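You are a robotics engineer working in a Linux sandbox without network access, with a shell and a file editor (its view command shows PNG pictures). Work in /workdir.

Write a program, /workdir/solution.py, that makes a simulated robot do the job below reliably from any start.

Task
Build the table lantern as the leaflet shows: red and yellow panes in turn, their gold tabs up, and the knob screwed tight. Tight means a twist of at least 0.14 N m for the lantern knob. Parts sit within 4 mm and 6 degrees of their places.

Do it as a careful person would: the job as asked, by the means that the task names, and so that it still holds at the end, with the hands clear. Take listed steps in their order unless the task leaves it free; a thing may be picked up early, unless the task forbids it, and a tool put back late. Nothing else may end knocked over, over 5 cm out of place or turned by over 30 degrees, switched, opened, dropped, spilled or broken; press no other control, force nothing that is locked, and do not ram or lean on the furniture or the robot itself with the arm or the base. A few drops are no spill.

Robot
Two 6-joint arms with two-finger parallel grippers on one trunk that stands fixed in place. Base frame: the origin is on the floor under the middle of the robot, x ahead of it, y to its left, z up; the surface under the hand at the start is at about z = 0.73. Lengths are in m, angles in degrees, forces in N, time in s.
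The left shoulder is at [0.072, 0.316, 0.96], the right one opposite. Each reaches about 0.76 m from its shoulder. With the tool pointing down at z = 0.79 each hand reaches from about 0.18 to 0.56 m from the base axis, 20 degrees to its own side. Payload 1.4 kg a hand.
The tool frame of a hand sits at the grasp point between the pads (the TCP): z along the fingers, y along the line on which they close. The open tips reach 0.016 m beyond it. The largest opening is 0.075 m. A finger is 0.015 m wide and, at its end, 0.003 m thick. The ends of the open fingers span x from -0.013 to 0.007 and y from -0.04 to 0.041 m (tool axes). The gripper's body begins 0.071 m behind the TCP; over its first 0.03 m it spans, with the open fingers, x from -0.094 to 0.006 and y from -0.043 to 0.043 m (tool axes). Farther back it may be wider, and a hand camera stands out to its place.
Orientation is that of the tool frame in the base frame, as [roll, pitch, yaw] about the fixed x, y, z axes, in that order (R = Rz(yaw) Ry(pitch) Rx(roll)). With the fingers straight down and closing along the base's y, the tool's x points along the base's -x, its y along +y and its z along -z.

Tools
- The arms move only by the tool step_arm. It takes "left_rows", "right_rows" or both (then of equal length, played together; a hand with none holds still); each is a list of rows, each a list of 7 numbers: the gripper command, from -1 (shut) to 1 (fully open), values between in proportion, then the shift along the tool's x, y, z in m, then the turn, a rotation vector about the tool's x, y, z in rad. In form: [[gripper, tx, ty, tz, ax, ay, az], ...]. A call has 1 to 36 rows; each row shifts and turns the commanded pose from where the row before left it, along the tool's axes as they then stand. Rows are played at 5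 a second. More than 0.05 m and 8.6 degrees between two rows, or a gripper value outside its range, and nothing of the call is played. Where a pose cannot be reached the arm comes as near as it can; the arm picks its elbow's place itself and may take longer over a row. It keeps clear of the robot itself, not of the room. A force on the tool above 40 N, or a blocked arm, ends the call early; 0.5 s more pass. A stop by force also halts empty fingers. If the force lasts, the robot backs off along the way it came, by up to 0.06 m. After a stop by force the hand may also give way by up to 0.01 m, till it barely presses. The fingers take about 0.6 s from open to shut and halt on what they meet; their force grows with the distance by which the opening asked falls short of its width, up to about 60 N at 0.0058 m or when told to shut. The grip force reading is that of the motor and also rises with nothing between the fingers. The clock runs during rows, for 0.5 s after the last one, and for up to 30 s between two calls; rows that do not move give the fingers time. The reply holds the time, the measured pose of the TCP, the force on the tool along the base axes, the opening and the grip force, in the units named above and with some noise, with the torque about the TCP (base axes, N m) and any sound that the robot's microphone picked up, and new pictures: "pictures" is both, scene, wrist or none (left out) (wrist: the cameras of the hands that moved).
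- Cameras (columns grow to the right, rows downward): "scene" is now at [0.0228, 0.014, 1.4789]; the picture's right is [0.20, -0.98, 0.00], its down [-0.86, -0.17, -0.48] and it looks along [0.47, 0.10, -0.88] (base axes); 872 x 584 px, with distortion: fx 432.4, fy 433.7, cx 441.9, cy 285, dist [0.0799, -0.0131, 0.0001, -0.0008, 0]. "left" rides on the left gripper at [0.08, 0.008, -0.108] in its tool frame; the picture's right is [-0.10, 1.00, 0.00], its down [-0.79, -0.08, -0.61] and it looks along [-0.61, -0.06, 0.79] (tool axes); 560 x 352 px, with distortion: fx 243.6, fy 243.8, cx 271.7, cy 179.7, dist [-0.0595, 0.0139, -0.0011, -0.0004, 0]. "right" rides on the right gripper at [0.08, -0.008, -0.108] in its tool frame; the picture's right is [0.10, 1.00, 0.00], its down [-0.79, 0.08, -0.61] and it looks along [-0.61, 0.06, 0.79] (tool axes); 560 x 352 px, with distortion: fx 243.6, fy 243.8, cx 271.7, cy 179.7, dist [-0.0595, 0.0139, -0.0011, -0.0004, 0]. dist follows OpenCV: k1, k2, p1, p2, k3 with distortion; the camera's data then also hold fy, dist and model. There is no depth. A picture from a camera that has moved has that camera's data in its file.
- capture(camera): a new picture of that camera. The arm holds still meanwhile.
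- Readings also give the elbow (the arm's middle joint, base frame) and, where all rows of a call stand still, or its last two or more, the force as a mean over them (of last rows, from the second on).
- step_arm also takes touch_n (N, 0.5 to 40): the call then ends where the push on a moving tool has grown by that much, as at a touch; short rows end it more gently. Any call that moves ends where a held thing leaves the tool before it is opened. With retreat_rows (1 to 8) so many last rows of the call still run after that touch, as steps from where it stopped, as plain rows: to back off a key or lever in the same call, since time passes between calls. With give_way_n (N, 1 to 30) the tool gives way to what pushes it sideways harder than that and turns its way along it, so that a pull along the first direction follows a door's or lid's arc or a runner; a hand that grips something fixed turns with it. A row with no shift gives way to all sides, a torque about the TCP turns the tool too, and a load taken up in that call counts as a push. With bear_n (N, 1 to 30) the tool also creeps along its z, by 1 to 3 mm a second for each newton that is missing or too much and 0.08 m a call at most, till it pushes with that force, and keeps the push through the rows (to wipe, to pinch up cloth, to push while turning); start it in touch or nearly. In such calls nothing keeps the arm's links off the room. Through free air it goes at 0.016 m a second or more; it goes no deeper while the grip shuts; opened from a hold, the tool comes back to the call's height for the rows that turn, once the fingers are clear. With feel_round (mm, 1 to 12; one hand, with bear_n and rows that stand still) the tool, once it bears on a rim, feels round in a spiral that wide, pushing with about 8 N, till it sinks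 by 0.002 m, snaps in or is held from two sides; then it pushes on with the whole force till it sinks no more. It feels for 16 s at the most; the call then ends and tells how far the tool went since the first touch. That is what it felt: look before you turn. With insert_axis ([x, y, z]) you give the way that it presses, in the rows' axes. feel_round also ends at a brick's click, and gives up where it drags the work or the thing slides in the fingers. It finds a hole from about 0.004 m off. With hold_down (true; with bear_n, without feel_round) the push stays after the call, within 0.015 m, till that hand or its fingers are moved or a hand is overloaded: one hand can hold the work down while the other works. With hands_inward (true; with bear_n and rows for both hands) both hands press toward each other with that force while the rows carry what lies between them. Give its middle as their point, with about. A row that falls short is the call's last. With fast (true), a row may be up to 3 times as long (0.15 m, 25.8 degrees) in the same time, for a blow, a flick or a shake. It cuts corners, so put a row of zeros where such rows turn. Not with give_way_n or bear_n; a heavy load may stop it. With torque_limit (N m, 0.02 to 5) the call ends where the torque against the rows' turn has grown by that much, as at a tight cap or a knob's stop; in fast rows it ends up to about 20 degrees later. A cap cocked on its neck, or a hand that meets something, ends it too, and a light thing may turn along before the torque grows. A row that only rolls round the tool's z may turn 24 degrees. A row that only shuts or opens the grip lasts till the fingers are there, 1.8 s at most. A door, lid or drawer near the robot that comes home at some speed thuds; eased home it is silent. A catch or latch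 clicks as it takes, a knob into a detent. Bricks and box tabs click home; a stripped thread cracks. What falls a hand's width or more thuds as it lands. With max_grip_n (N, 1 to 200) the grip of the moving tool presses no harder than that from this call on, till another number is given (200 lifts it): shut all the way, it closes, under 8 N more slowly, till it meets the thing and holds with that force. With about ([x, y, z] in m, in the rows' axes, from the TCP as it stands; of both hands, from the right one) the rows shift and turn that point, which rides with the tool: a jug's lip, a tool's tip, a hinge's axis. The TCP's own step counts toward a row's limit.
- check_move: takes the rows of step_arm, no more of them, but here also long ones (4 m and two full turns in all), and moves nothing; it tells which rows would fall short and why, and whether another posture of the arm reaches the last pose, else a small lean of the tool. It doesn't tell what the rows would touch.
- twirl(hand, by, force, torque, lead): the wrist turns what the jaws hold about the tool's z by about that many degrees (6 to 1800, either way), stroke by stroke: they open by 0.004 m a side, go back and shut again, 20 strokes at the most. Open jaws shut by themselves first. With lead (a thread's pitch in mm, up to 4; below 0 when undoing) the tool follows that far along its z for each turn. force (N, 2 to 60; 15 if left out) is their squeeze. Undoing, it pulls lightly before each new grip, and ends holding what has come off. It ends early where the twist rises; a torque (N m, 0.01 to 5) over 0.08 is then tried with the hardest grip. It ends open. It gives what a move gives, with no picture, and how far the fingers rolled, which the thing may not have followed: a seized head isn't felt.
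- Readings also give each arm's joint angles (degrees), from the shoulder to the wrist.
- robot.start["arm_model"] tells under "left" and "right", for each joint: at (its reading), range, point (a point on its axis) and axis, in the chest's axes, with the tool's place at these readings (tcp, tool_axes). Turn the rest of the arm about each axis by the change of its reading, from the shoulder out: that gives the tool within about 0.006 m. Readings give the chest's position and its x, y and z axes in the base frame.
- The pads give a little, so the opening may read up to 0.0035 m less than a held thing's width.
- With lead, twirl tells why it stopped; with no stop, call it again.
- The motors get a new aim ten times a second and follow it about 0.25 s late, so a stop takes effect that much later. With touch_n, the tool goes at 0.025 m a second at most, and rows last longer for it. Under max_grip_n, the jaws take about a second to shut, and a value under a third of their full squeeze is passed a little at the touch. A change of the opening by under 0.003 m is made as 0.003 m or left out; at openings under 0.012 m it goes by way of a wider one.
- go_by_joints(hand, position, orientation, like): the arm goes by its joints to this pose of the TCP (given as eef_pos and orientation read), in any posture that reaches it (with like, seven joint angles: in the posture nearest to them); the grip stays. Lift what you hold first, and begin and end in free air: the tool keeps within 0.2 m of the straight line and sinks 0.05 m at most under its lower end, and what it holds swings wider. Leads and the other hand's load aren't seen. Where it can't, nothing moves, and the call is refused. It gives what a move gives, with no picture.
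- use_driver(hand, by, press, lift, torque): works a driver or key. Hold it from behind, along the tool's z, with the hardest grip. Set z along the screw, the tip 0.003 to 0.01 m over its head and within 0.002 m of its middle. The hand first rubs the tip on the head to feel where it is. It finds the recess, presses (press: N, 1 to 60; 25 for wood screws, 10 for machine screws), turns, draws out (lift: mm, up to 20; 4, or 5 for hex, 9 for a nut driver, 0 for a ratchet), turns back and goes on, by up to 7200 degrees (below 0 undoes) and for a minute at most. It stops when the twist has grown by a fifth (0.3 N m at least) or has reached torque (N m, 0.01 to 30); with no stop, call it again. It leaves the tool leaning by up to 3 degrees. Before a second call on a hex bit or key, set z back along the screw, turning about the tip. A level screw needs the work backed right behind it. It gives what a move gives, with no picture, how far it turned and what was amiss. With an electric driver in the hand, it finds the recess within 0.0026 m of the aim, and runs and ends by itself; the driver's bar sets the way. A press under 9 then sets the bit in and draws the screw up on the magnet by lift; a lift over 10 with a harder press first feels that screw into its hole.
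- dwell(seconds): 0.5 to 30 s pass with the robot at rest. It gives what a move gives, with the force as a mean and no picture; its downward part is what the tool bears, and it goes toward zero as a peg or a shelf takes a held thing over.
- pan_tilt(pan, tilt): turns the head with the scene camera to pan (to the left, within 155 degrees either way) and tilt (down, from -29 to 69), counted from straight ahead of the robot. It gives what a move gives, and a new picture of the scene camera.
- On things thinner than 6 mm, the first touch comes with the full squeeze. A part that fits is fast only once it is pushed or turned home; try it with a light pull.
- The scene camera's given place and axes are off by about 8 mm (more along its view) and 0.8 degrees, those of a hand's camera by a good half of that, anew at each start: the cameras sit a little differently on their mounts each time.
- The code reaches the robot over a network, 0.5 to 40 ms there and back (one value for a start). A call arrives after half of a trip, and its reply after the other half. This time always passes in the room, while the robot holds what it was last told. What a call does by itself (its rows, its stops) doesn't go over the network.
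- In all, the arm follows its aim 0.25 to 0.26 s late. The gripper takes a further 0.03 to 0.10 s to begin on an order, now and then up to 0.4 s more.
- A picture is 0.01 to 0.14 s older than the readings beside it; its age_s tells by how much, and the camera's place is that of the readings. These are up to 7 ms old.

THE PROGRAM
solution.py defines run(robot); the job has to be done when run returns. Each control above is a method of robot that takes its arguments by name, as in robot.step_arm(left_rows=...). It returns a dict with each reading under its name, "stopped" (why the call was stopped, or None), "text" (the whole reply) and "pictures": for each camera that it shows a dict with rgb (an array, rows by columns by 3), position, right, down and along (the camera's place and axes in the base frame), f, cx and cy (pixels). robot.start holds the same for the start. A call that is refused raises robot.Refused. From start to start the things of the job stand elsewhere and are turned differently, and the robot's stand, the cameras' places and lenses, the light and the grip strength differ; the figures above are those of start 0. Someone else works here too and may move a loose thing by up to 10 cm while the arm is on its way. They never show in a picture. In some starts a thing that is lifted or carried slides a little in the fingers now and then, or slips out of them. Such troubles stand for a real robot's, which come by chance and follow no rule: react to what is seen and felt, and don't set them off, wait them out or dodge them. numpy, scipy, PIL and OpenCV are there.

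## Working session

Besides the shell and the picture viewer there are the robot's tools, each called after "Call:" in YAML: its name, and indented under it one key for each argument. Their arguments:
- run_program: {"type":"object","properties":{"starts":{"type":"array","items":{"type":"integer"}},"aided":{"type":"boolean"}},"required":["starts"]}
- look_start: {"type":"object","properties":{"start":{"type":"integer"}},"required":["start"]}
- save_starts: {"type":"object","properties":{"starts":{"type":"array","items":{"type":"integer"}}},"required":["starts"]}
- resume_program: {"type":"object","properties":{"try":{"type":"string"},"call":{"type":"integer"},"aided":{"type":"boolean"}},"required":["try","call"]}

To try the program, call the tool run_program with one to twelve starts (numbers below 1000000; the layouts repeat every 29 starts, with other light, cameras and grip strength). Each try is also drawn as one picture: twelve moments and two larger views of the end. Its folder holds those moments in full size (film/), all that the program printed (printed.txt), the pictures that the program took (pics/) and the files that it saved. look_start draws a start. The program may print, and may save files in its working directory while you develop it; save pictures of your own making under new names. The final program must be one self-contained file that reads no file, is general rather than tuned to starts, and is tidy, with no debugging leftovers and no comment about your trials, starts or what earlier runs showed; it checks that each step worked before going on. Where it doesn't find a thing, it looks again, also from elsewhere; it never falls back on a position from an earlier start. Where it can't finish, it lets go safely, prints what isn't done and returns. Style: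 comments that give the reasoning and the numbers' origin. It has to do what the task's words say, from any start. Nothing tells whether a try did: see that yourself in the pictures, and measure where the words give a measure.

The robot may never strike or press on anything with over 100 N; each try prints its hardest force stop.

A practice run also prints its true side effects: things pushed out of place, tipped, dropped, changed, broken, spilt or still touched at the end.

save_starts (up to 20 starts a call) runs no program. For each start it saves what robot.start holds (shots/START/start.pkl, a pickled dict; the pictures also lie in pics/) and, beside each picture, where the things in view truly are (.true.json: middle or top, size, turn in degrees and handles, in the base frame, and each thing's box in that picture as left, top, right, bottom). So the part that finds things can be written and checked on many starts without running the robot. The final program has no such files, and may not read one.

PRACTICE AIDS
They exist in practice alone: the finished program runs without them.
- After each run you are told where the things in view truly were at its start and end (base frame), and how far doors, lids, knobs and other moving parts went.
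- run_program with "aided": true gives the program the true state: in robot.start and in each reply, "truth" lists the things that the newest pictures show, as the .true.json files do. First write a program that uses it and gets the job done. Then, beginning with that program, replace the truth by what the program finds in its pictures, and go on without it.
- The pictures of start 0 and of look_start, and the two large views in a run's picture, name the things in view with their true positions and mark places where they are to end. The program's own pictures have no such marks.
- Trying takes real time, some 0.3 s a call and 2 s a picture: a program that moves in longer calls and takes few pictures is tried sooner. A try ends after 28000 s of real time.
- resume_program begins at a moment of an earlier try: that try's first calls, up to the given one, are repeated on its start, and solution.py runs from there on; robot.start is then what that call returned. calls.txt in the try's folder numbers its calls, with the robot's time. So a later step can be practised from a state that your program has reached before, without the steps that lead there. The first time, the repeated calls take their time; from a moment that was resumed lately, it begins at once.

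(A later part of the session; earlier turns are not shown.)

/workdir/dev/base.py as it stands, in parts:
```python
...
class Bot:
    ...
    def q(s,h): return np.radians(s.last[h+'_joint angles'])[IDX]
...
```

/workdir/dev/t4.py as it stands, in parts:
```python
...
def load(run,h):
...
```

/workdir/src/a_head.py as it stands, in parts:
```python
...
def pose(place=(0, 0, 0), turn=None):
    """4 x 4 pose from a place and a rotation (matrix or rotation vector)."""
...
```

```bash
cd /workdir && cat dev/shapefit.py dev/t3.py dev/t4.py
```

```text
# offline tools: overlay, simple per-picture fit
import sys,pickle,glob
for f in ['a_head','b_shape','d_view']: exec(open(f'/workdir/src/{f}.py').read())
np.set_printoptions(precision=4,suppress=True,linewidth=170)
def overlay(view,items,box=None,s=4,gamma=0.7,flip=False,hiders=()):
    img=(255*view.rgb**gamma).astype('uint8')[...,::-1]
    x0,y0,x1,y1=box or (0,0,view.width,view.height)
    x0=max(x0,0);y0=max(y0,0)
    img=cv2.resize(img[y0:y1,x0:x1],None,fx=s,fy=s,interpolation=cv2.INTER_CUBIC)
    for i,(sh,T) in enumerate(items):
        p,t=visible_edges(view,sh,T,[(a,b,-0.0003) for j,(a,b) in enumerate(items) if j!=i]+list(hiders))
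        for u in (view.project(apply(T,p))-[x0,y0]+0.5)*s-0.5:
            cv2.circle(img,(int(round(u[0]*8)),int(round(u[1]*8))),8 if s>2 else 4,(0,255,0) if i%2==0 else (255,255,0),-1,cv2.LINE_AA,3)
    return img[::-1,::-1].copy() if flip else img
def search(view,items,sig,hiders=(),rng=np.random.default_rng(0),n=3000):
    """camera pose error search. items: (shape,T_cam). returns left-multiplied correction"""
    P=[];N=[]
    for sh,T in items:
        p,t=visible_edges(view,sh,T,list(hiders)); u,nn,l=edge_pixels(view,T,p,t)
        P.append(apply(T,p));N.append(nn)
    P=np.vstack(P);N=np.vstack(N)
    if len(P)<30: return None
    k=rng.permutation(len(P))[:300];P=P[k];N=N[k]
    xs=rng.normal(size=(n,6))*sig
    for reach,keep in [(9,100),(9,60),(5,40),(5,30),(3,20),(3,20),(1,10),(1,10)]:
        Q=P[None]+xs[:,None,:3]+np.cross(xs[:,None,3:],P[None])
        sc=view.edge_score(view.project(Q),N[None],reach).mean(1)-0.003*((xs/sig)**2).sum(1)
        el=xs[np.argsort(-sc)[:keep]]
        xs=el[rng.integers(keep,size=1000)]+0.6*(el[rng.integers(keep,size=1000)]-el[rng.integers(keep,size=1000)])
        xs[:keep]=el
    return pose(el[0,:3],el[0,3:]),sc.max()
def measure(view,sh,T,hiders,reach):
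    p,t=visible_edges(view,sh,T,hiders)
    if len(p)==0: return p,np.zeros((0,2)),np.zeros((0,2)),np.zeros(0),np.zeros(0)
    u,n,l=edge_pixels(view,T,p,t); d,w=view.nearest_edges(u,n,reach)
    return p,u,n,d,w*np.minimum(l/2.5,1)
def refine(view,items,hiders=(),reaches=(3,3,2,2,1.5,1.5)):
    D=EYE
    for reach in reaches:
        H=np.diag([1/0.01**2]*3+[1/0.05**2]*3);g=np.zeros(6);good=0;tot=0
        for sh,T in items:
            p,u,n,d,w=measure(view,sh,D@T,list(hiders),reach)
            P=apply(D@T,p)
            J=np.stack([((view.project(apply(pose(e[:3],e[3:]),P))-u)*n).sum(1)/1e-5 for e in np.eye(6)*1e-5],1)
            tot+=len(w); good+=((np.abs(d)<0.7)&(w>0.2)).sum()
            w=w/(1+(d/(0.25*reach))**2)
            H+=J.T@(J*w[:,None]); g+=J.T@(w*d)
        x=np.linalg.solve(H,g); D=pose(x[:3],x[3:])@D
    return D,good,tot,H
def pictures(run):
    log=pickle.load(open(f'/workdir/runs/{run}/log.pkl','rb'))
    return log,[(i,c,p,r) for i,(n,kw,r) in enumerate(log) for c,p in r.get('pictures',{}).items()]
def truth(log):
    T={}
    for n,kw,r in log:
        for t in r.get('truth') or []:
            T[(t['name'],tuple(t['centre']))]=pose([*t['centre'][:2],t['foot_top_z'][0]],[0,0,t['yaw']*DEG])
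    return T
def vis_idx(view,shape,T,hiders):
    eye=inv(T)[:3,3]; P,t=shape.edges(eye); seen=apply(T,P)
    keep=(seen[:,2]>0.03)&view.inside(view.project(seen))
    for o,pl,m in [(shape,T,-0.3*MM)]+hiders:
        b=inv(pl); keep&=~o.hides(apply(b@T,P),b[:3,3],m)
    return keep,P,t,eye
def dark_mask(view):
    """crude gripper mask for offline work"""
    pts=np.array([[195,138],[212,138],[200,262],[262,266],[262,298],[325,300],[325,150],[342,150],[450,272],[400,352],[120,352],[60,272]],float)
    if view.cam=='left': pts[:,0]=543-pts[:,0]
    m=np.zeros((view.height,view.width),'uint8'); cv2.fillPoly(m,[pts.astype(int)],1)
    return cv2.dilate(m,np.ones((21,21),'uint8'))>0
def fit_shape(make,par,free,obs,reaches=(3,2,2,1.5,1.5,1.5),fixpose=False,sig=3.0):
    """obs: list of [view,T_cam_obj]; refines poses and the free parameters"""
    par={k:v+1.234e-4 for k,v in par.items()}; par0=dict(par)
    for reach in reaches:
        sh=make(**par); shp=[make(**{**par,k:par[k]+1e-5}) for k in free]; nf=len(free)
        S=np.eye(nf)/sig**2; b=np.array([par0[k]-par[k] for k in free])/sig**2; st=[]; q=[]
        for o in obs:
            v,T=o[:2]; keep,P,t,eye=vis_idx(v,sh,T,o[2] if len(o)>2 else [])
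            if getattr(v,'mask',None) is not None:
                u=np.clip(v.project(apply(T,P)).astype(int),0,[v.width-1,v.height-1]); keep&=~v.mask[u[:,1],u[:,0]]
            u,n,l=edge_pixels(v,T,P[keep],t[keep]); d,w=v.nearest_edges(u,n,reach)
            q.append(((np.abs(d)<0.6)&(w>0.2)).mean())
            w=w*np.minimum(l/2.5,1)/(1+(d/(0.25*reach))**2)
            C=apply(T,P[keep])
            Jp=np.stack([((v.project(apply(pose(e[:3],e[3:]),C))-u)*n).sum(1)/1e-5 for e in np.eye(6)*1e-5],1)
            Js=np.stack([((v.project(apply(T,s2.edges(eye)[0][keep]))-u)*n).sum(1)/1e-5 if len(s2.edges(eye)[0])==len(P) else 0*d for s2 in shp],1) if nf else np.zeros((len(d),0))
            A=Jp.T@(Jp*w[:,None])+np.diag([1/0.003**2]*3+[1/0.02**2]*3)*(1e8 if fixpose else 1); B=Jp.T@(Js*w[:,None]); g=Jp.T@(w*d)
            S+=Js.T@(Js*w[:,None])-B.T@np.linalg.solve(A,B); b+=Js.T@(w*d)-B.T@np.linalg.solve(A,g); st.append((A,B,g))
        x=np.linalg.solve(S,b) if nf else np.zeros(0)
        for k,dx in zip(free,x): par[k]+=dx
        for o,(A,B,g) in zip(obs,st):
            y=np.linalg.solve(A,g-B@x); o[1]=pose(y[:3],y[3:])@o[1]
    print({k:round(float(v),2) for k,v in par.items()},np.round(q,2)[:20])
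    return par
def rectify(view,T,x0,x1,y0,y1,z=0,s=10,gamma=0.7,grid=5):
    xs=np.arange(x0*s,x1*s)/s; ys=np.arange(y1*s,y0*s,-1)/s
    G=np.stack(np.broadcast_arrays(xs[None],ys[:,None],z),-1)*MM
    img=cv2.remap(view.rgb,view.project(apply(T,G)).astype(np.float32),None,cv2.INTER_CUBIC)
    img=np.ascontiguousarray((255*np.clip(img,0,1)**gamma).astype('uint8')[...,::-1])
    for x in range(int(np.ceil(x0/grid))*grid,int(x1),grid):
        for y in range(int(np.ceil(y0/grid))*grid,int(y1)+1,grid):
            cv2.circle(img,(int((x-x0)*s),int((y1-y)*s)),1,(0,255,0),-1)
        if x%(2*grid)==0: cv2.putText(img,str(x),(int((x-x0)*s)-8,12),0,0.4,(255,255,0),1)
    for y in range(int(np.ceil(y0/2/grid))*2*grid,int(y1),2*grid): cv2.putText(img,str(y),(0,int((y1-y)*s)+4),0,0.4,(255,255,0),1)
    return img
def getview(p,c):
    v=View(p); v.cam=c; v.mask=dark_mask(v) if c!='scene' else None; return v
exec(open('/workdir/dev/shapefit.py').read()); exec(open('/workdir/dev/models.py').read())
F=foot();C=crown()
class Mask:
    def __init__(s,v): s.v=v
    def hides(s,P,eye,m):
        u=np.clip(s.v.project(P).astype(int),0,[s.v.width-1,s.v.height-1]); return s.v.mask[u[:,1],u[:,0]]
res={}
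for run in sys.argv[1:]:
    log,pics=pictures(run); T=truth(log); Tc=[v for k,v in T.items() if k[0]=='crown frame'][0]; Tf=[v for k,v in T.items() if k[0]=='lantern foot'][0]
    out=[]
    for i,c,p,r in pics:
        if c=='scene' or r[c+'_finger_gap']<0.07: continue
        v=getview(p,c); items=[(F,inv(v.read)@Tf),(C,inv(v.read)@Tc)]; hid=[(Mask(v),EYE,0)]
        best=None
        for trial in range(2):
            s=search(v,items,np.array([.005]*3+[.05]*3),hid,n=6000)
            if s is None: break
            D=s[0]; it=[]
            for sh,To in items:
                D2,g,t,H=refine(v,[(sh,D@To)],hid); it.append((D2@D@To,g,t,H))
            q=sum(x[1] for x in it)/max(1,sum(x[2] for x in it))
            if best is None or q>best[0]: best=(q,it,D)
            if q>0.7: break
        if best is None: continue
        q,it,D=best
        print(i,c,'q %.2f'%q,[(x[1],x[2]) for x in it],(rotvec(D)/DEG).round(1))
        out.append((i,c,v.read,r,it))
    pickle.dump((Tf,Tc,out),open(f'/workdir/dev/pnp_{run}.pkl','wb'))
exec(open('/workdir/dev/shapefit.py').read())
import kin as K
from scipy.optimize import least_squares
IDX=K.IDX
def load(run,h):
    log,pics=pictures(run); Tf,Tc,out=pickle.load(open(f'/workdir/dev/pnp_{run}.pkl','rb')); k=K.Kin(log[0][2],h)
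    o=[x for x in out if x[1]==h]
    Xs=[inv(K.read_pose(x[3],h))@x[2] for x in o]
    Xm=pose(np.mean([x[:3,3] for x in Xs],0),Rotation.from_matrix([x[:3,:3] for x in Xs]).mean().as_matrix())
    Q=[np.radians(r[h+'_joint angles'])[IDX] if h+'_joint angles' in r else None for n,kw,r in log]
    D=[]
    for i,c,cam,r,it in o:
        q=k.ik(cam@inv(Xm),Q[i])[0]
        last=np.zeros(6)
        pl=np.zeros(6)
        for a,b in zip([x for x in Q[:i] if x is not None],[x for x in Q[1:i+1] if x is not None]): pl=np.clip(pl+(b-a)/DEG/0.5,-1,1)
        good=[(j,x) for j,x in enumerate(it) if x[1]>300 and x[1]/x[2]>0.65]
        if good: D.append(dict(i=i,q=q,dir=pl,obs=good,cam=cam))
    return k,Xm,Tf,Tc,D
def torques(k,q):
    T,J,P,A=k.fk(q,True)
    hand=apply(T,[-0.044,0,-0.11])
    ms=[(1,(P[1]+P[2])/2,1.3),(2,(P[2]+P[3])/2,0.9),(3,(P[3]+apply(T,[-0.044,0,-0.166]))/2,0.45),(4,apply(T,[-0.044,0,-0.16]),0.4),(5,hand+T[:3,0]*0.008,0.7)]
    return np.array([sum(np.dot(A[j],np.cross(c-P[j],[0,0,-9.81*m])) for l,c,m in ms if l>=j) for j in range(6)])
if __name__=='__main__':
  for run in ['005_start28','005_start27']:
    for h in ['left','right']:
        k,Xm,Tf,Tc,D=load(run,h)
        for d in D: d['tau']=torques(k,d['q'])
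        print(run,h,len(D)); 
        
        # per-picture joint errors with a shared mount
        def feats(d): return np.c_[np.eye(6),np.diag(d['tau']),np.diag(np.tanh(d['tau']/0.05)),np.diag(d['dir'])]
        sig=np.r_[[1*DEG]*6,[0.5*DEG,0.5*DEG,0.5*DEG,2*DEG,2*DEG,2*DEG],[1*DEG]*6,[0.5*DEG]*6,[.003]*3,[.4*DEG]*3,[.0004,.0004,.3*DEG]*2,[.002]*3,[.5*DEG]*3,[.002]*3]
        def err(x,d):
            T,J,P,A=k.fk(d['q']+feats(d)@x[:24],True); T[:3,3]+=x[42]*unit(P[2]-P[1])+x[43]*unit(P[3]-P[2])+x[44]*T[:3,2]*0
            B=pose(P[0]); C=nudge(B,x[36:42])@inv(B)@nudge(T@Xm,x[24:30]); out=[]
            for j,(T,g,t,H) in d['obs']:
                O=nudge([Tf,Tc][j],[*x[30+3*j:32+3*j],0,0,0,x[32+3*j]])
                E=inv(C)@O@inv(T); e=np.r_[E[:3,3],rotvec(E)]
                Cov=np.linalg.inv(H)*1.0+np.diag([.0003**2]*3+[(.05*DEG)**2]*3)
                out.append((e,np.linalg.cholesky(np.linalg.inv(Cov)).T@e,C,O@inv(T)))
            return out
        f=lambda z: np.r_[np.concatenate([o[1] for d in D for o in err(z*sig,d)]),z]
        s=least_squares(f,np.zeros(len(sig)),loss='soft_l1',f_scale=2,max_nfev=15); x=s.x*sig
        print(' off',x[:6]/DEG,'\n comp',x[6:12]/DEG,'\n play',x[12:18]/DEG,'\n dir',x[18:24]/DEG,'\n mount',x[24:27]*1000,x[27:30]/DEG,'\n base',x[36:39]*1000,x[39:42]/DEG,x[42:]*1000,'obj',x[30:36]*1000)
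        R=[]
        for d in D:
            e,w,C,Ct=err(x,d)[0]; T,J,_,_=k.fk(d['q'],True); g=gap_between(C@inv(Xm),Ct@inv(Xm)); R.append(np.r_[g[:3]*1000,g[3:]/DEG,np.linalg.solve(J,g)/DEG])
        R=np.array(R); print(' rms',np.sqrt((R**2).mean(0)).round(2),'\n med',np.median(np.abs(R),0).round(2))
        if 0:
            for d,r in zip(D,R): print(d['i'],(feats(d)@x[:24]/DEG+r[6:]).round(1),d['tau'].round(2),d['dir'].round(0))
```

View /workdir/start0/pics/000_scene.png

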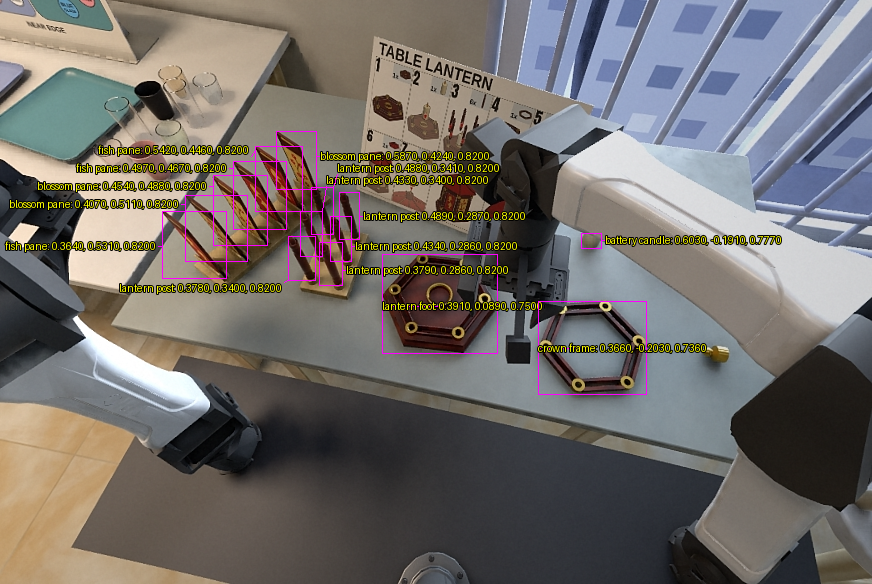

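```bash
cd /workdir && cat solution.py dev/t7.py dev/t8.py dev/t10.py dev/mont.py dev/crop.py; ls runs/005_start28 runs/005_start28/pics | head -30; cat shots/0/pics/*scene.true.json | head -60
```

```text
import numpy as np, pickle, time
from scipy.spatial.transform import Rotation as Rot
np.set_printoptions(precision=4,suppress=True,linewidth=150)
def rv(v): return Rot.from_rotvec(v).as_matrix()
def pose(R,p):
    T=np.eye(4); T[:3,:3]=R; T[:3,3]=p; return T
def inv(T): return pose(T[:3,:3].T,-T[:3,:3].T@T[:3,3])
def read_pose(r,h): return pose(Rot.from_euler('xyz',r[h+'_orientation'],degrees=True).as_matrix(),r[h+'_eef_pos'])
IDX=[0,1,3,4,5,6]
DOWN=np.diag([-1.,1,-1])
def tool(p,yaw=0,pitch=0,side=0):
    return pose(rv([0,0,np.radians(yaw)])@rv([np.radians(side),0,0])@rv([0,-np.radians(pitch),0])@DOWN,p)
class Kin:
    def __init__(s,start,h):
        m=start['arm_model'][h]
        s.at=np.radians(m['at'])[IDX]; s.rng=np.radians(m['range'])[IDX]
        s.pt=np.array(m['point'])[IDX]+start['chest position']
        a=np.array(m['axis'])[IDX]; s.ax=a/np.linalg.norm(a,axis=1)[:,None]
        s.T0=pose(Rot.from_matrix(np.array(m['tool_axes']).T).as_matrix(),np.array(m['tcp'])+start['chest position'])
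    def fk(s,q,jac=False):
        T=np.eye(4); P=[];A=[]
        for i in range(6):
            P.append(T[:3,:3]@s.pt[i]+T[:3,3]);A.append(T[:3,:3]@s.ax[i])
            R=rv(s.ax[i]*(q[i]-s.at[i])); T=T@pose(R,s.pt[i]-R@s.pt[i])
        T=T@s.T0
        if not jac: return T
        P=np.array(P);A=np.array(A)
        return T,np.vstack([np.cross(A,T[:3,3]-P).T,A.T]),P,A
    def ik(s,T,q=None):
        q=s.at.copy() if q is None else q.copy()
        for it in range(60):
            C,J,_,_=s.fk(q,True)
            e=np.r_[T[:3,3]-C[:3,3],Rot.from_matrix(T[:3,:3]@C[:3,:3].T).as_rotvec()]
            if np.abs(e).max()<1e-5: break
            d=np.linalg.solve(J.T@J+1e-4*np.eye(6),J.T@e); d*=min(1,0.4/np.abs(d).max())
            q=np.clip(q+d,s.rng[:,0],s.rng[:,1])
        return q,np.abs(e).max()
class Bot:
    def __init__(s,robot):
        s.r=robot; s.last=robot.start; s.log=[('start',{},robot.start)]
        s.kin={h:Kin(robot.start,h) for h in ('left','right')}
        s.cmd={h:read_pose(robot.start,h) for h in s.kin}
        s.grip={h:1.0 for h in s.kin}
    def call(s,name,**kw):
        r=getattr(s.r,name)(**kw); s.log.append((name,kw,r))
        if 'left_eef_pos' in r: s.last=r
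        if r.get('stopped'): print('  stopped:',r['stopped'])
        return r
    def q(s,h): return np.radians(s.last[h+'_joint angles'])[IDX]
    def rows(s,h,path,g):
        out=[];C=s.cmd[h]
        for T in path:
            D=inv(C)@T; out.append([float(g),*map(float,D[:3,3]),*map(float,Rot.from_matrix(D[:3,:3]).as_rotvec())]); C=T
        return out
    def play(s,h,path,g=None,**kw):
        if g is not None: s.grip[h]=g
        for i in range(0,len(path),36):
            part=path[i:i+36]
            r=s.call('step_arm',**{h+'_rows':s.rows(h,part,s.grip[h])},**kw)
            s.cmd[h]=part[-1]
            if r['stopped']: s.cmd[h]=read_pose(r,h); break
        M=read_pose(r,h); D=inv(s.cmd[h])@M
        print(len(s.log)-1,h,'err mm',((M[:3,3]-s.cmd[h][:3,3])*1000).round(1),'deg',np.degrees(Rot.from_matrix(M[:3,:3]@s.cmd[h][:3,:3].T).as_rotvec()).round(2),'F',r[h+'_contact_force'],'gap',r[h+'_finger_gap'],'q',np.degrees(s.q(h)).round(1))
        return r
    def line(s,h,T,step=0.03,ang=6,**kw):
        C=s.cmd[h]; w=Rot.from_matrix(T[:3,:3]@C[:3,:3].T).as_rotvec(); d=T[:3,3]-C[:3,3]
        n=max(1,int(np.ceil(max(np.linalg.norm(d)/step,np.degrees(np.linalg.norm(w))/ang))))
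        return s.play(h,[pose(rv(w*k/n)@C[:3,:3],C[:3,3]+d*k/n) for k in range(1,n+1)],**kw)
    def joints(s,h,q,**kw):
        k=s.kin[h]; q0=k.ik(s.cmd[h],s.q(h))[0]
        n=1
        while True:
            path=[k.fk(q0+(q-q0)*i/n) for i in range(1,n+1)]
            R=np.array(s.rows(h,path,0))
            if np.linalg.norm(R[:,1:4],axis=1).max()<0.04 and np.linalg.norm(R[:,4:],axis=1).max()<0.13: break
            n+=1
        return s.play(h,path,**kw)
    def go(s,h,T,**kw):
        q,e=s.kin[h].ik(T,s.q(h))
        if e>1e-3: print('UNREACHABLE',e,np.degrees(q)); return
        return s.joints(h,q,**kw)
    def save(s): pickle.dump(s.log,open('log.pkl','wb'))
def run(robot):
    b=Bot(robot)
    rng=np.random.default_rng(1)
    try:
        park=np.radians([-70,-15,110,80,90,0])
        b.joints('left',park); b.joints('right',park)
        r=b.call('pan_tilt',pan=0,tilt=58)
        tr={t['name']:np.array(t['centre']) for t in r['truth']}
        for h in ['right','left']:
            p=robot.start['pictures'][h]
            X=inv(read_pose(robot.start,h))@pose(np.c_[p['right'],p['down'],p['along']],p['position'])
            n=0
            k=b.kin[h]
            while n<28:
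                tgt=tr['lantern foot'] if (h=='left' or n%3) else tr['crown frame']
                q=np.radians([rng.uniform(-30,70),rng.uniform(-30,60),rng.uniform(50,140),rng.uniform(-20,85),rng.uniform(40,140),rng.uniform(-100,100)])
                T=k.fk(q); C=T@X
                d=inv(C)[:3]@np.r_[tgt,1]
                if not(0.93<T[2,3]<1.08 and C[2,3]>0.97 and T[0,3]>0.22 and C[0,3]>0.17 and T[0,3]<0.56 and T[2,2]<-0.6 and T[1,3]>-0.5): continue
                if not(d[2]<0.45 and d[2]>0 and abs(d[0]/d[2])<0.5 and -0.5<d[1]/d[2]<-0.15): continue
                mid=q.copy(); mid[1:4]=np.radians([5,88,75])
                b.joints(h,q,pictures='wrist'); n+=1
                if n%7==0:
                    b.line(h,pose(np.eye(3),[0,0.02,0])@b.cmd[h],pictures='wrist')
                    b.line(h,pose(np.eye(3),[0,-0.02,0])@b.cmd[h],pictures='wrist')
                    b.line(h,pose(np.eye(3),[0,-0.02,0])@b.cmd[h])
                    b.line(h,pose(np.eye(3),[0,0.02,0])@b.cmd[h],pictures='wrist')
            sg=1 if h=='left' else -1
            b.go(h,tool([0.33,0.15*sg,0.95],-25*sg,10))
            q0=k.ik(b.cmd[h],b.q(h))[0]
            for a in [0.5,1,1.5,2,1.75,1.5,1.25,1,0.75,0.5,0.25,0,-0.25,-0.5,-0.75,-1,-0.5,0,0.25,0.5,0.75,1,1.1,1.2,1.3,1.4]:
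                b.play(h,[k.fk(q0+np.radians(a))])
            b.call('dwell',seconds=2)
            b.go(h,tool([0.33,0.0*sg,0.95],-25*sg,10))
            for g in [1,0.5,0,-0.5,-1,1]:
                b.play(h,[b.cmd[h]]*4,g=g,pictures='wrist')
            b.joints(h,park)
    finally:
        b.save()
exec(open('/workdir/dev/shapefit.py').read())
import kin as K
sys.path.insert(0,'/workdir/dev'); from mont import mont
par=dict(xn=7,zt=14.5,t0=1.0,yk=6.5,ys=20.5,xf0=-6.5,xf1=-50,y0=0.0,y1=2.0,zk=-13)
def lines(p,gap):
    out=[]
    for sg in (-1,1):
        h=gap*500
        A=[p['xn'],sg*(h+p['y0']+p['t0']),p['zt']]; Bk=[p['xn'],sg*(h+p['yk']),p['zk']]; C=[p['xn'],sg*(h+p['ys']),-50]
        out+=[(A,Bk,10),(Bk,C,12)]
        if gap>0.03:
            F0=[p['xf0'],sg*(h+p['y0']),p['zt']]; F1=[p['xf1'],sg*(h+p['y1']*45/65),-30]; N0=[p['xn'],sg*(h+p['y0']),p['zt']]; N1=[p['xn'],sg*(h+p['y1']),-50]
            out+=[(F0,F1,14),(N0,F0,4),(N0,N1,14)]
    P=[];T=[]
    for a,b,n in out:
        a=np.array(a)*MM;b=np.array(b)*MM; s=np.linspace(0.1,0.92,n)[:,None]; P.append(a+s*(b-a)); T.append(np.tile(unit(b-a),(n,1)))
    return np.vstack(P),np.vstack(T)
G=[]
for s in range(29):
    d=pickle.load(open(f'/workdir/shots/{s}/start.pkl','rb'))
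    for h in ['left','right']:
        v=View(d['pictures'][h]); v.gap=d[h+'_finger_gap']; g=dict(s=s,h=h,X=inv(K.read_pose(d,h))@v.read,V=[v],x=np.zeros(6)); G.append(g)
        if s in (27,28):
            log,pics=pictures(f'005_start{s}')
            for i,c,p,r in pics:
                if c==h and (r[h+'_finger_gap']<0.07 or i%6==0): v=View(p); v.gap=r[h+'_finger_gap']; g['V'].append(v)
sig=np.array([.003]*3+[.3*DEG]*3); keys=list(par)
rng=np.random.default_rng(0)
for g in G:
    v=g['V'][0]; P,t=lines(par,v.gap); T=inv(g['X']); u,n,l=edge_pixels(v,T,P,t); C=apply(T,P)
    xs=rng.normal(size=(6000,3))*0.004
    for reach in (5,3,1):
        sc=v.edge_score(v.project(C[None]-xs[:,None]),n[None],reach).mean(1)-0.003*((xs/.003)**2).sum(1); b=xs[sc.argmax()]; xs=b+rng.normal(size=(1500,3))*0.0003*reach
    g['x'][:3]=b; v.maps={}
for reach in (3,3,2,2,2,1.5,1.5,1.5):
    S=np.eye(len(keys))/3**2; b=np.zeros(len(keys)); st=[]
    for g in G:
        A=np.diag(1/sig**2); gr=-g['x']/sig**2; B=np.zeros((6,len(keys))); qs=[]
        for v in g['V']:
            P,t=lines(par,v.gap); T=inv(nudge(g['X'],g['x'])); u,n,l=edge_pixels(v,T,P,t); d,w=v.nearest_edges(u,n,reach); qs.append(((abs(d)<.6)&(w>.2)).mean()); w=w/(1+(d/(0.25*reach))**2)/0.7**2
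            Jp=np.stack([((v.project(apply(inv(nudge(g['X'],g['x']+e)),P))-u)*n).sum(1)/1e-5 for e in np.eye(6)*1e-5],1)
            Js=np.stack([((v.project(apply(T,lines({**par,k:par[k]+1e-3},v.gap)[0]))-u)*n).sum(1)/1e-3 for k in keys],1)
            A+=Jp.T@(Jp*w[:,None]); gr+=Jp.T@(w*d); B+=Jp.T@(Js*w[:,None]); S+=Js.T@(Js*w[:,None]); b+=Js.T@(w*d)
        S-=B.T@np.linalg.solve(A,B); b-=B.T@np.linalg.solve(A,gr); st.append((A,B,gr)); g['q']=np.mean(qs)
    x=np.linalg.solve(S,b)
    for k,dx in zip(keys,x): par[k]+=dx
    for g,(A,B,gr) in zip(G,st): g['x']+=np.linalg.solve(A,gr-B@x)
print({k:round(float(v),2) for k,v in par.items()})
for h in ['left','right']:
    x=np.array([g['x'] for g in G if g['h']==h]); print(h,'mean',x.mean(0)[:3]*1000,x.mean(0)[3:]/DEG,'std',x.std(0)[:3]*1000,x.std(0)[3:]/DEG); print(np.array([g['q'] for g in G if g['h']==h]).round(2))
    print(np.std([g['X'][:3,3] for g in G if g['h']==h],0),np.mean([g['X'][:3] for g in G if g['h']==h],0))
for g in G[-4:]: print(g['s'],g['h'],g['x'][:3]*1000,g['x'][3:]/DEG)
exec(open('/workdir/dev/shapefit.py').read()); exec(open('/workdir/dev/models.py').read())
sys.path.insert(0,'/workdir/dev'); from mont import mont
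def cams(run):
    log,pics=pictures(run); Tf,Tc,out=pickle.load(open(f'/workdir/dev/pnp_{run}.pkl','rb')); P={(i,c):p for i,c,p,r in pics}; R=[]
    for i,c,cam,r,it in out:
        j=int(it[1][1]>it[0][1])
        if it[j][1]>500 and it[j][1]/it[j][2]>0.72:
            v=getview(P[i,c],c); v.T=[Tf,Tc][j]@inv(it[j][0]); v.i=(run,i); R.append(v)
    return R,truth(log)
def facing(v,T):
    e=v.T[:3,3]-T[:3,3]; a=np.arctan2(e[1],e[0])
    return inv(v.T)@pose(T[:3,3],np.c_[heading(a+np.pi/2),Z,heading(a)])
def best(name,h,runs,n,flat=False):
    c=[]
    for V,T in runs:
        for v in V:
            for k,t in T.items():
                if name in k[0]:
                    P=apply(inv(v.T)@t,[[0,0,z] for z in np.linspace(0,h,8)]); u=v.project(P)
                    if v.inside(u,8).all() and not v.mask[u[:,1].astype(int),u[:,0].astype(int)].any() and P[:,2].min()>0:
                        e=unit(v.T[:3,3]-t[:3,3])
                        c.append((np.linalg.norm(u[0]-u[-1])*(abs(e@t[:3,1]) if flat else 1)*(1-abs(e[2])**2),v,t))
    c.sort(key=lambda x:-x[0]); return c[:n]
if __name__=='__main__':
    runs=[cams(r) for r in ['004_start4','005_start27','005_start28']]
    ims=[]
    for s,v,t in best('post',0.141,runs,3): ims.append(rectify(v,facing(v,t),-20,20,-10,155,0,7))
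    for s,v,t in best('candle',0.094,runs,2): ims.append(rectify(v,facing(v,t),-25,25,-20,110,0,7))
    A=np.hstack([np.pad(i,((0,165*7-i.shape[0]),(0,0),(0,0))) for i in ims])
    log,pics=pictures('004_start4'); 
    for v in runs[0][0]:
        if v.i[1] in (22,23): t=[t for k,t in runs[0][1].items() if 'pane' in k[0]][0]; im=rectify(v,inv(v.T)@t@pose([0,0,0],[90*DEG,0,0]),-40,40,-10,155,0,7); A=np.hstack([A,im]); break
    cv2.imwrite('/workdir/view/a.png',A)
exec(open('/workdir/dev/t8.py').read().split("if __name__")[0])
runs=[cams(r) for r in ['004_start4','005_start27','005_start28']]
def mean_pose(T,name,z=0.73):
    L=[t for k,t in T.items() if name in k[0]]; P=L[0].copy(); P[:3,3]=np.mean([t[:3,3] for t in L],0); P[2,3]=z; return P
def gather(sh,Tf,n,hid=lambda v,T:[]):
    c=[]
    for V,T in runs:
        for v in V:
            To=inv(v.T)@Tf(T); p,t=visible_edges(v,sh,To,hid(v,T))
            if len(p)<50: continue
            u=v.project(apply(To,p)).astype(int); ok=(~v.mask[u[:,1],u[:,0]]).sum()
            c.append((ok/np.linalg.norm(To[:3,3]),[v,To,hid(v,T)]))
    c.sort(key=lambda x:-x[0]); return [x[1] for x in c[:n]]
def show(sh,obs,s=4):
    out=[]
    for v,T,*h in obs:
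        u=v.project(apply(T,sh.corners)); u=np.clip(u,0,[559,351])
        im=overlay(v,[(sh,T)],(*(u.min(0)-5).astype(int),*(u.max(0)+5).astype(int)),s,flip=True,hiders=h[0] if h else ()); k=min(660/im.shape[1],600/im.shape[0]); out.append(cv2.resize(im,None,fx=k,fy=k,interpolation=cv2.INTER_AREA))
    return out
ims=[]
obs=gather(roof(),lambda T:mean_pose(T,'roof'),10)
p=fit_shape(roof,defaults(roof),['z0','z1','za','zb','zc','rb','zt','rs','w'],obs,reaches=(5,4,3,3,2,2,1.5,1.5)); ims+=show(roof(**p),obs[:2])
print([(v.T@T)[2,3].round(4) for v,T,_ in obs])
obs=gather(stand(),lambda T:mean_pose(T,'post'),14)
p=fit_shape(stand,defaults(stand),['L','W','h','rc','hc','rp','r','zs'],obs,reaches=(5,4,3,3,2,2,1.5,1.5)); ims+=show(stand(**p),obs[:2])
panes=lambda v,T:[(pane(),inv(v.T)@t,0) for k,t in T.items() if 'pane' in k[0]]
obs=gather(rack(),lambda T:mean_pose(T,'pane'),14,panes)
p=fit_shape(rack,defaults(rack),['L','W','h','w','a','b','hw'],obs,reaches=(6,5,4,3,3,2,2,1.5,1.5)); ims+=show(rack(**p),obs[:2])
obs=gather(pane(),lambda T:min([t for k,t in T.items() if 'pane' in k[0]],key=lambda t:t[0,3]),10,lambda v,T:[(rack(**p),inv(v.T)@mean_pose(T,'pane'),0)])
p=fit_shape(pane,defaults(pane),['t','tw','tz','th','pz','pw'],obs,reaches=(4,3,3,2,2,1.5,1.5)); ims+=show(pane(**p),obs[:1])
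V4={v.i[1]:v for v in runs[0][0] if v.cam=='right'}
ax=unit(np.array([-15,30,0.])); Tk=pose([0.363,-0.543,0.7445],np.c_[np.cross(Z,ax),Z,ax])
obs=[]
for i in (7,8,9,10,11):
    v=V4[i]; To=inv(v.T)@Tk; D,sc=search(v,[(knob(),To)],np.array([.004,.004,.001,.0001,.0001,.0001])); obs.append([v,D@To])
p=fit_shape(knob,defaults(knob),list(defaults(knob)),obs,reaches=(4,4,3,3,2,2,2,1.5,1.5)); ims+=show(knob(**p),[obs[1],obs[3]],10)
for v,T in obs: print((v.T@T)[:3,2:].T.ravel())
mont(ims,3,'/workdir/view/a.png')
import sys, cv2, numpy as np
def mont(files, cols, out, scale=1.0, labels=None):
    ims=[cv2.imread(f) if isinstance(f,str) else f for f in files]
    h=max(i.shape[0] for i in ims); w=max(i.shape[1] for i in ims)
    rows=(len(ims)+cols-1)//cols
    M=np.zeros((rows*h,cols*w,3),np.uint8)
    for k,i in enumerate(ims):
        r,c=divmod(k,cols); M[r*h:r*h+i.shape[0],c*w:c*w+i.shape[1]]=i
        if labels: cv2.putText(M,str(labels[k]),(c*w+5,r*h+25),0,0.8,(0,255,0),2)
    if scale!=1: M=cv2.resize(M,None,fx=scale,fy=scale,interpolation=cv2.INTER_AREA if scale<1 else cv2.INTER_CUBIC)
    cv2.imwrite(out,M)
if __name__=='__main__':
    mont(sys.argv[4:],int(sys.argv[1]),sys.argv[3],float(sys.argv[2]))
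import sys, cv2
f,x0,y0,x1,y1,s,out=sys.argv[1],*map(int,sys.argv[2:6]),float(sys.argv[6]),sys.argv[7]
i=cv2.imread(f)[y0:y1,x0:x1]
cv2.imwrite(out,cv2.resize(i,None,fx=s,fy=s,interpolation=cv2.INTER_CUBIC))
runs/005_start28:
calls.txt
film
film.png
log.pkl
pics
printed.txt
solution.py

runs/005_start28/pics:
000_left.json
000_left.png
000_right.json
000_right.png
000_scene.json
000_scene.png
004_scene.json
004_scene.png
005_right.json
005_right.png
007_right.json
007_right.png
008_right.json
008_right.png
010_right.json
010_right.png
011_right.json
011_right.png
013_right.json
013_right.png
{"time_s": 0.0, "things": [{"name": "lantern foot", "centre": [0.391, 0.089, 0.75], "size": [0.224, 0.194, 0.04], "yaw": -84.0, "tilt": 0, "foot_top_z": [0.73, 0.77], "box": [382, 254, 497, 353]}, {"name": "battery candle", "centre": [0.603, -0.191, 0.777], "size": [0.038, 0.038, 0.094], "yaw": -112.0, "tilt": 0, "foot_top_z": [0.73, 0.824], "box": [581, 233, 601, 248]}, {"name": "lantern post", "centre": [0.378, 0.34, 0.82], "size": [0.016, 0.016, 0.141], "yaw": -180.0, "tilt": 0, "foot_top_z": [0.75, 0.891], "box": [288, 236, 315, 280]}, {"name": "lantern post", "centre": [0.433, 0.34, 0.82], "size": [0.016, 0.016, 0.141], "yaw": -180.0, "tilt": 0, "foot_top_z": [0.75, 0.891], "box": [300, 211, 322, 256]}, {"name": "lantern post", "centre": [0.488, 0.341, 0.82], "size": [0.016, 0.016, 0.141], "yaw": -180.0, "tilt": 0, "foot_top_z": [0.75, 0.891], "box": [311, 187, 333, 234]}, {"name": "lantern post", "centre": [0.379, 0.286, 0.82], "size": [0.016, 0.016, 0.141], "yaw": -180.0, "tilt": 0, "foot_top_z": [0.75, 0.891], "box": [319, 242, 342, 285]}, {"name": "lantern post", "centre": [0.434, 0.286, 0.82], "size": [0.016, 0.016, 0.141], "yaw": -180.0, "tilt": 0, "foot_top_z": [0.75, 0.891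], "box": [330, 216, 351, 261]}, {"name": "lantern post", "centre": [0.489, 0.287, 0.82], "size": [0.016, 0.016, 0.141], "yaw": -180.0, "tilt": 0, "foot_top_z": [0.75, 0.891], "box": [339, 192, 359, 239]}, {"name": "fish pane", "centre": [0.364, 0.531, 0.82], "size": [0.06, 0.005, 0.153], "yaw": -116.0, "tilt": 1, "foot_top_z": [0.744, 0.897], "box": [162, 211, 226, 278]}, {"name": "blossom pane", "centre": [0.407, 0.511, 0.82], "size": [0.06, 0.005, 0.153], "yaw": -116.0, "tilt": 1, "foot_top_z": [0.744, 0.897], "box": [185, 195, 247, 261]}, {"name": "fish pane", "centre": [0.497, 0.467, 0.82], "size": [0.06, 0.005, 0.153], "yaw": -116.0, "tilt": 1, "foot_top_z": [0.744, 0.897], "box": [233, 161, 286, 229]}, {"name": "blossom pane", "centre": [0.454, 0.488, 0.82], "size": [0.06, 0.005, 0.153], "yaw": -116.0, "tilt": 1, "foot_top_z": [0.744, 0.897], "box": [213, 175, 267, 245]}, {"name": "fish pane", "centre": [0.542, 0.446, 0.82], "size": [0.06, 0.005, 0.153], "yaw": -116.0, "tilt": 1, "foot_top_z": [0.744, 0.897], "box": [255, 146, 302, 211]}, {"name": "blossom pane", "centre": [0.587, 0.424, 0.82], "size": [0.06, 0.005, 0.153], "yaw": -116.0, "tilt": 1, "foot_top_z": [0.744, 0.897], "box": [276, 131, 316, 189]}, {"name": "crown frame", "centre": [0.366, -0.203, 0.736], "size": [0.192, 0.169, 0.012], "yaw": -74.0, "tilt": 0, "foot_top_z": [0.73, 0.742], "box": [538, 301, 646, 394]}, {"name": "lantern roof", "centre": [0.659, -0.37, 0.779], "size": [0.216, 0.187, 0.099], "yaw": 109.0, "tilt": 0, "foot_top_z": [0.73, 0.829]}]}
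```

```bash
cd /workdir && cat > src/e_kin.py <<'EOF'


# ---------------------------------------------------------------- kinematics

class Linkage:
    """One arm in closed form. Joints: swing, shoulder, elbow, wrist pitch, wrist yaw, roll.

    The three middle joints bend in one upright plane and are counted from straight up;
    the lengths and ranges are those of robot.start['arm_model'].
    """

    SHOULDER, UPPER, FORE, CRANK, WRIST = 0.02, 0.264, 0.245, 0.06, 0.074
    TCP = np.array([0.044, 0, 0.166])       # from the wrist's centre, in the tool's axes
    LOW = np.array([-140, -88, 14, -88, -88, -118]) * DEG       # the elbow is stretched at 14
    HIGH = np.array([140, 118, 175, 88, 88, 118]) * DEG

    def __init__(self, start, side):
        points = np.array(start['arm_model'][side]['point']) + start['chest position']
        self.base = np.array([*points[0, :2], points[1, 2]])

    def frames(self, q):
        """Tool pose, and a point on and the axis of each joint, for joint angles (... x 6)."""
        swing, shoulder, elbow, pitch, yaw, roll = np.moveaxis(q, -1, 0)
        out = np.stack([np.cos(swing), np.sin(swing), 0 * swing], axis=-1)
        across = np.cross(Z, out)

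        def leaning(angle):
            return np.sin(angle)[..., None] * out + np.cos(angle)[..., None] * Z

        bend = shoulder + elbow + pitch
        points = [self.base + 0 * out, self.base + self.SHOULDER * out]
        points.append(points[-1] + self.UPPER * leaning(shoulder))
        points.append(points[-1] + self.FORE * leaning(shoulder + elbow) + self.CRANK * leaning(shoulder + elbow - np.pi / 2))
        points += 2 * [points[-1] + self.WRIST * leaning(bend)]
        hinge = leaning(bend + np.pi / 2)
        z = np.cos(yaw)[..., None] * leaning(bend) - np.sin(yaw)[..., None] * across
        x = np.cos(roll)[..., None] * hinge + np.sin(roll)[..., None] * np.cross(z, hinge)
        T = np.zeros(q.shape[:-1] + (4, 4))
        T[..., :3, :3] = np.stack([x, np.cross(z, x), z], axis=-1)
        T[..., :3, 3] = points[-1] + T[..., :3, :3] @ self.TCP
        T[..., 3, 3] = 1
        return T, np.stack(points, axis=-2), np.stack([Z + 0 * out, across, across, across, hinge, z], axis=-2)

    def tool(self, q):
        return self.frames(q)[0]

    def joints(self, T):
        """Joint angles for tool poses (... x 4 x 4); out of reach, the elbow comes out below its range."""
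        centre = T[..., :3, 3] - T[..., :3, :3] @ self.TCP - self.base
        swing = np.arctan2(centre[..., 1], centre[..., 0])
        c, s = np.cos(swing)[..., None], np.sin(swing)[..., None]
        out, across = c * T[..., 0, :3] + s * T[..., 1, :3], c * T[..., 1, :3] - s * T[..., 0, :3]
        bend = np.arctan2(out[..., 2], T[..., 2, 2]) % (2 * np.pi)
        reach = np.hypot(centre[..., 0], centre[..., 1]) - self.SHOULDER - self.WRIST * np.sin(bend)
        rise = centre[..., 2] - self.WRIST * np.cos(bend)
        fore = np.hypot(self.FORE, self.CRANK)
        cosine = (reach ** 2 + rise ** 2 - self.UPPER ** 2 - fore ** 2) / (2 * self.UPPER * fore)
        knee = np.arccos(np.clip(cosine, -1, 1)) - np.maximum(cosine - 1, 0)
        shoulder = np.arctan2(reach, rise) - np.arctan2(fore * np.sin(knee), self.UPPER + fore * np.cos(knee))
        elbow = knee + np.arctan2(self.CRANK, self.FORE)
        return np.stack([swing, shoulder, elbow, bend - shoulder - elbow,
                         -np.arcsin(np.clip(across[..., 2], -1, 1)), np.arctan2(across[..., 0], across[..., 1])], axis=-1)

    def room(self, q):
        """The least angle left to the end of any joint's range; the elbow's stretch counts a third."""
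        low = (q - self.LOW) * [1, 1, 1 / 3, 1, 1, 1]
        return np.minimum(low, self.HIGH - q).min(axis=-1)


def grasp(place, facing, pitch):
    """Tool pose at a place: the fingers point down, then swing up by pitch toward the heading `facing`."""
    return pose(place, rot(facing * Z) @ rot((np.pi - pitch) * Y))
EOF
cat > dev/r1.py <<'EOF'
import pickle,json,glob
for f in ['a_head','e_kin']: exec(open(f'/workdir/src/{f}.py').read())
np.set_printoptions(precision=4,suppress=True,linewidth=200)
def read_pose(r,h): return pose(r[h+'_eef_pos'],Rotation.from_euler('xyz',r[h+'_orientation'],degrees=True).as_matrix())
S=[pickle.load(open(f'/workdir/shots/{s}/start.pkl','rb')) for s in range(29)]
if __name__=='__main__':
  print(S[0]['arm_model']['left'])
  for s in (0,5,9):
    for h in ('left','right'):
        L=Linkage(S[s],h); T=read_pose(S[s],h); q=L.joints(T); print(L.base,(q/DEG).round(2),S[s][h+'_joint angles'],np.abs(L.tool(q)-T).max())
  log=pickle.load(open('/workdir/runs/005_start28/log.pkl','rb'))
  for h in ('left','right'):
    L=Linkage(log[0][2],h); A=[];B=[]
    for n,kw,r in log:
        if h+'_eef_pos' in r: A.append(L.joints(read_pose(r,h))/DEG); B.append(np.array(r[h+'_joint angles'])[[0,1,3,4,5,6]])
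    A=np.array(A);B=np.array(B)
    for j in range(6): p=np.polyfit(B[:,j],A[:,j],1); print(h,j,p,np.std(np.polyval(p,B[:,j])-A[:,j]).round(3))
EOF
python3 dev/r1.py; cat dev/fric.py
```

```text
{'at': [-54.19, 3.59, 0.0, 92.41, 83.65, 90.64, -53.8], 'range': [[-148.0, 173.0], [-88.0, 118.0], [0.0, 0.0], [2.0, 175.0], [-88.0, 88.0], [2.0, 178.0], [-118.0, 118.0]], 'point': [[0.06, 0.3, -0.0409], [0.0717, 0.3162, 0.0], [0.0717, 0.3162, 0.0], [0.0814, 0.3296, 0.2635], [0.2276, 0.5323, 0.2975], [0.251, 0.5647, 0.2238], [0.2277, 0.5331, 0.1882]], 'axis': [[0.0, 0.0, -1.0], [-0.811, 0.585, 0.0], [0.0, 0.0, 0.0], [-0.811, 0.585, 0.0], [-0.811, 0.585, 0.0], [0.585, 0.811, 0.006], [0.0055, -0.0114, 0.9999]], 'slides': [False, False, False, False, False, False, False], 'tcp': [0.1829, 0.5343, 0.0575], 'tool_axes': [[-1.0, -0.0069, 0.0054], [-0.0068, 0.9999, 0.0115], [-0.0055, 0.0114, -0.9999]]}
[0.0599 0.3    0.96  ] [54.15  3.52 92.58 83.52 -0.66 53.76] [-54.2, 3.6, 0.0, 92.4, 83.7, 90.6, -53.8] 2.220446049250313e-16
[ 0.0599 -0.3     0.96  ] [46.85 22.64 76.73 80.43  0.36 46.55] [46.9, 22.7, 0.0, 76.6, 80.6, 90.4, 46.5] 3.3306690738754696e-16
[0.06   0.2999 0.9599] [-3.61  9.   99.25 71.62  0.39 -3.51] [3.6, 9.0, 0.0, 99.3, 71.6, 89.6, 3.5] 3.9855271860567143e-16
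[ 0.06   -0.3001  0.9599] [45.53 19.79 85.57 74.22  0.29 45.33] [45.5, 19.8, 0.0, 85.5, 74.3, 90.3, 45.3] 5.082739784612045e-16
[0.0599 0.2998 0.9601] [-6.3  13.79 93.5  72.67 -0.51 -6.3 ] [6.3, 13.7, 0.0, 93.5, 72.7, 90.5, 6.3] 3.3306690738754696e-16
[ 0.0599 -0.3002  0.9601] [33.93 20.54 84.65 74.78 -0.22 33.53] [33.9, 20.5, 0.0, 84.6, 74.9, 89.7, 33.5] 5.640019701269594e-16
left 0 [-0.9991 -0.0087] 0.038
left 1 [1.0013 0.0345] 0.049
left 2 [ 1.002 -0.178] 0.058
left 3 [ 1.0001 -0.0789] 0.048
left 4 [-0.9999 89.9976] 0.041
left 5 [-1.0004 -0.0278] 0.061
right 0 [0.9992 0.0074] 0.043
right 1 [1.0001 0.0515] 0.05
right 2 [ 1.001  -0.0803] 0.065
right 3 [ 0.999  -0.0193] 0.062
right 4 [  0.9991 -89.9265] 0.033
right 5 [0.9998 0.0189] 0.063
import sys
exec(open('/workdir/dev/base.py').read())
def series(f,h):
    log=pickle.load(open(f,'rb')); st=log[0][2]; k=Kin(st,h); C=read_pose(st,h); qc=k.at.copy(); out=[]
    for i,(name,kw,r) in enumerate(log):
        if name=='step_arm' and h+'_rows' in kw:
            qs=[qc]
            for row in kw[h+'_rows']:
                C=C@pose(rv(row[4:]),row[1:4]); qc=k.ik(C,qc)[0]; qs.append(qc)
            q=np.radians(r[h+'_joint angles'])[IDX]
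            out.append((i,np.degrees(qc),np.degrees(q),np.degrees(qs[-1]-qs[0]),r[h+'_contact_force'],r['time_s']))
    return out
if __name__=='__main__':
  for f in ['runs/005_start27/log.pkl','runs/005_start28/log.pkl']:
    for h in ['right','left']:
        S=series(f,h)
        E=np.array([s[2]-s[1] for s in S]); D=np.array([s[3] for s in S])
        print(f,h)
        for j in range(6):
            p=D[:,j]>3; n=D[:,j]<-3
            print(j,'pos %.2f +- %.2f  neg %.2f +- %.2f'%(E[p,j].mean(),E[p,j].std(),E[n,j].mean(),E[n,j].std()))
        if '27' in f and h=='left':
            for s in S[-36:-8]: print(s[0],(s[1]-S[-35][1]).round(2)[0],(s[2]-S[-35][1]).round(2),(s[2]-s[1]).round(2))
```

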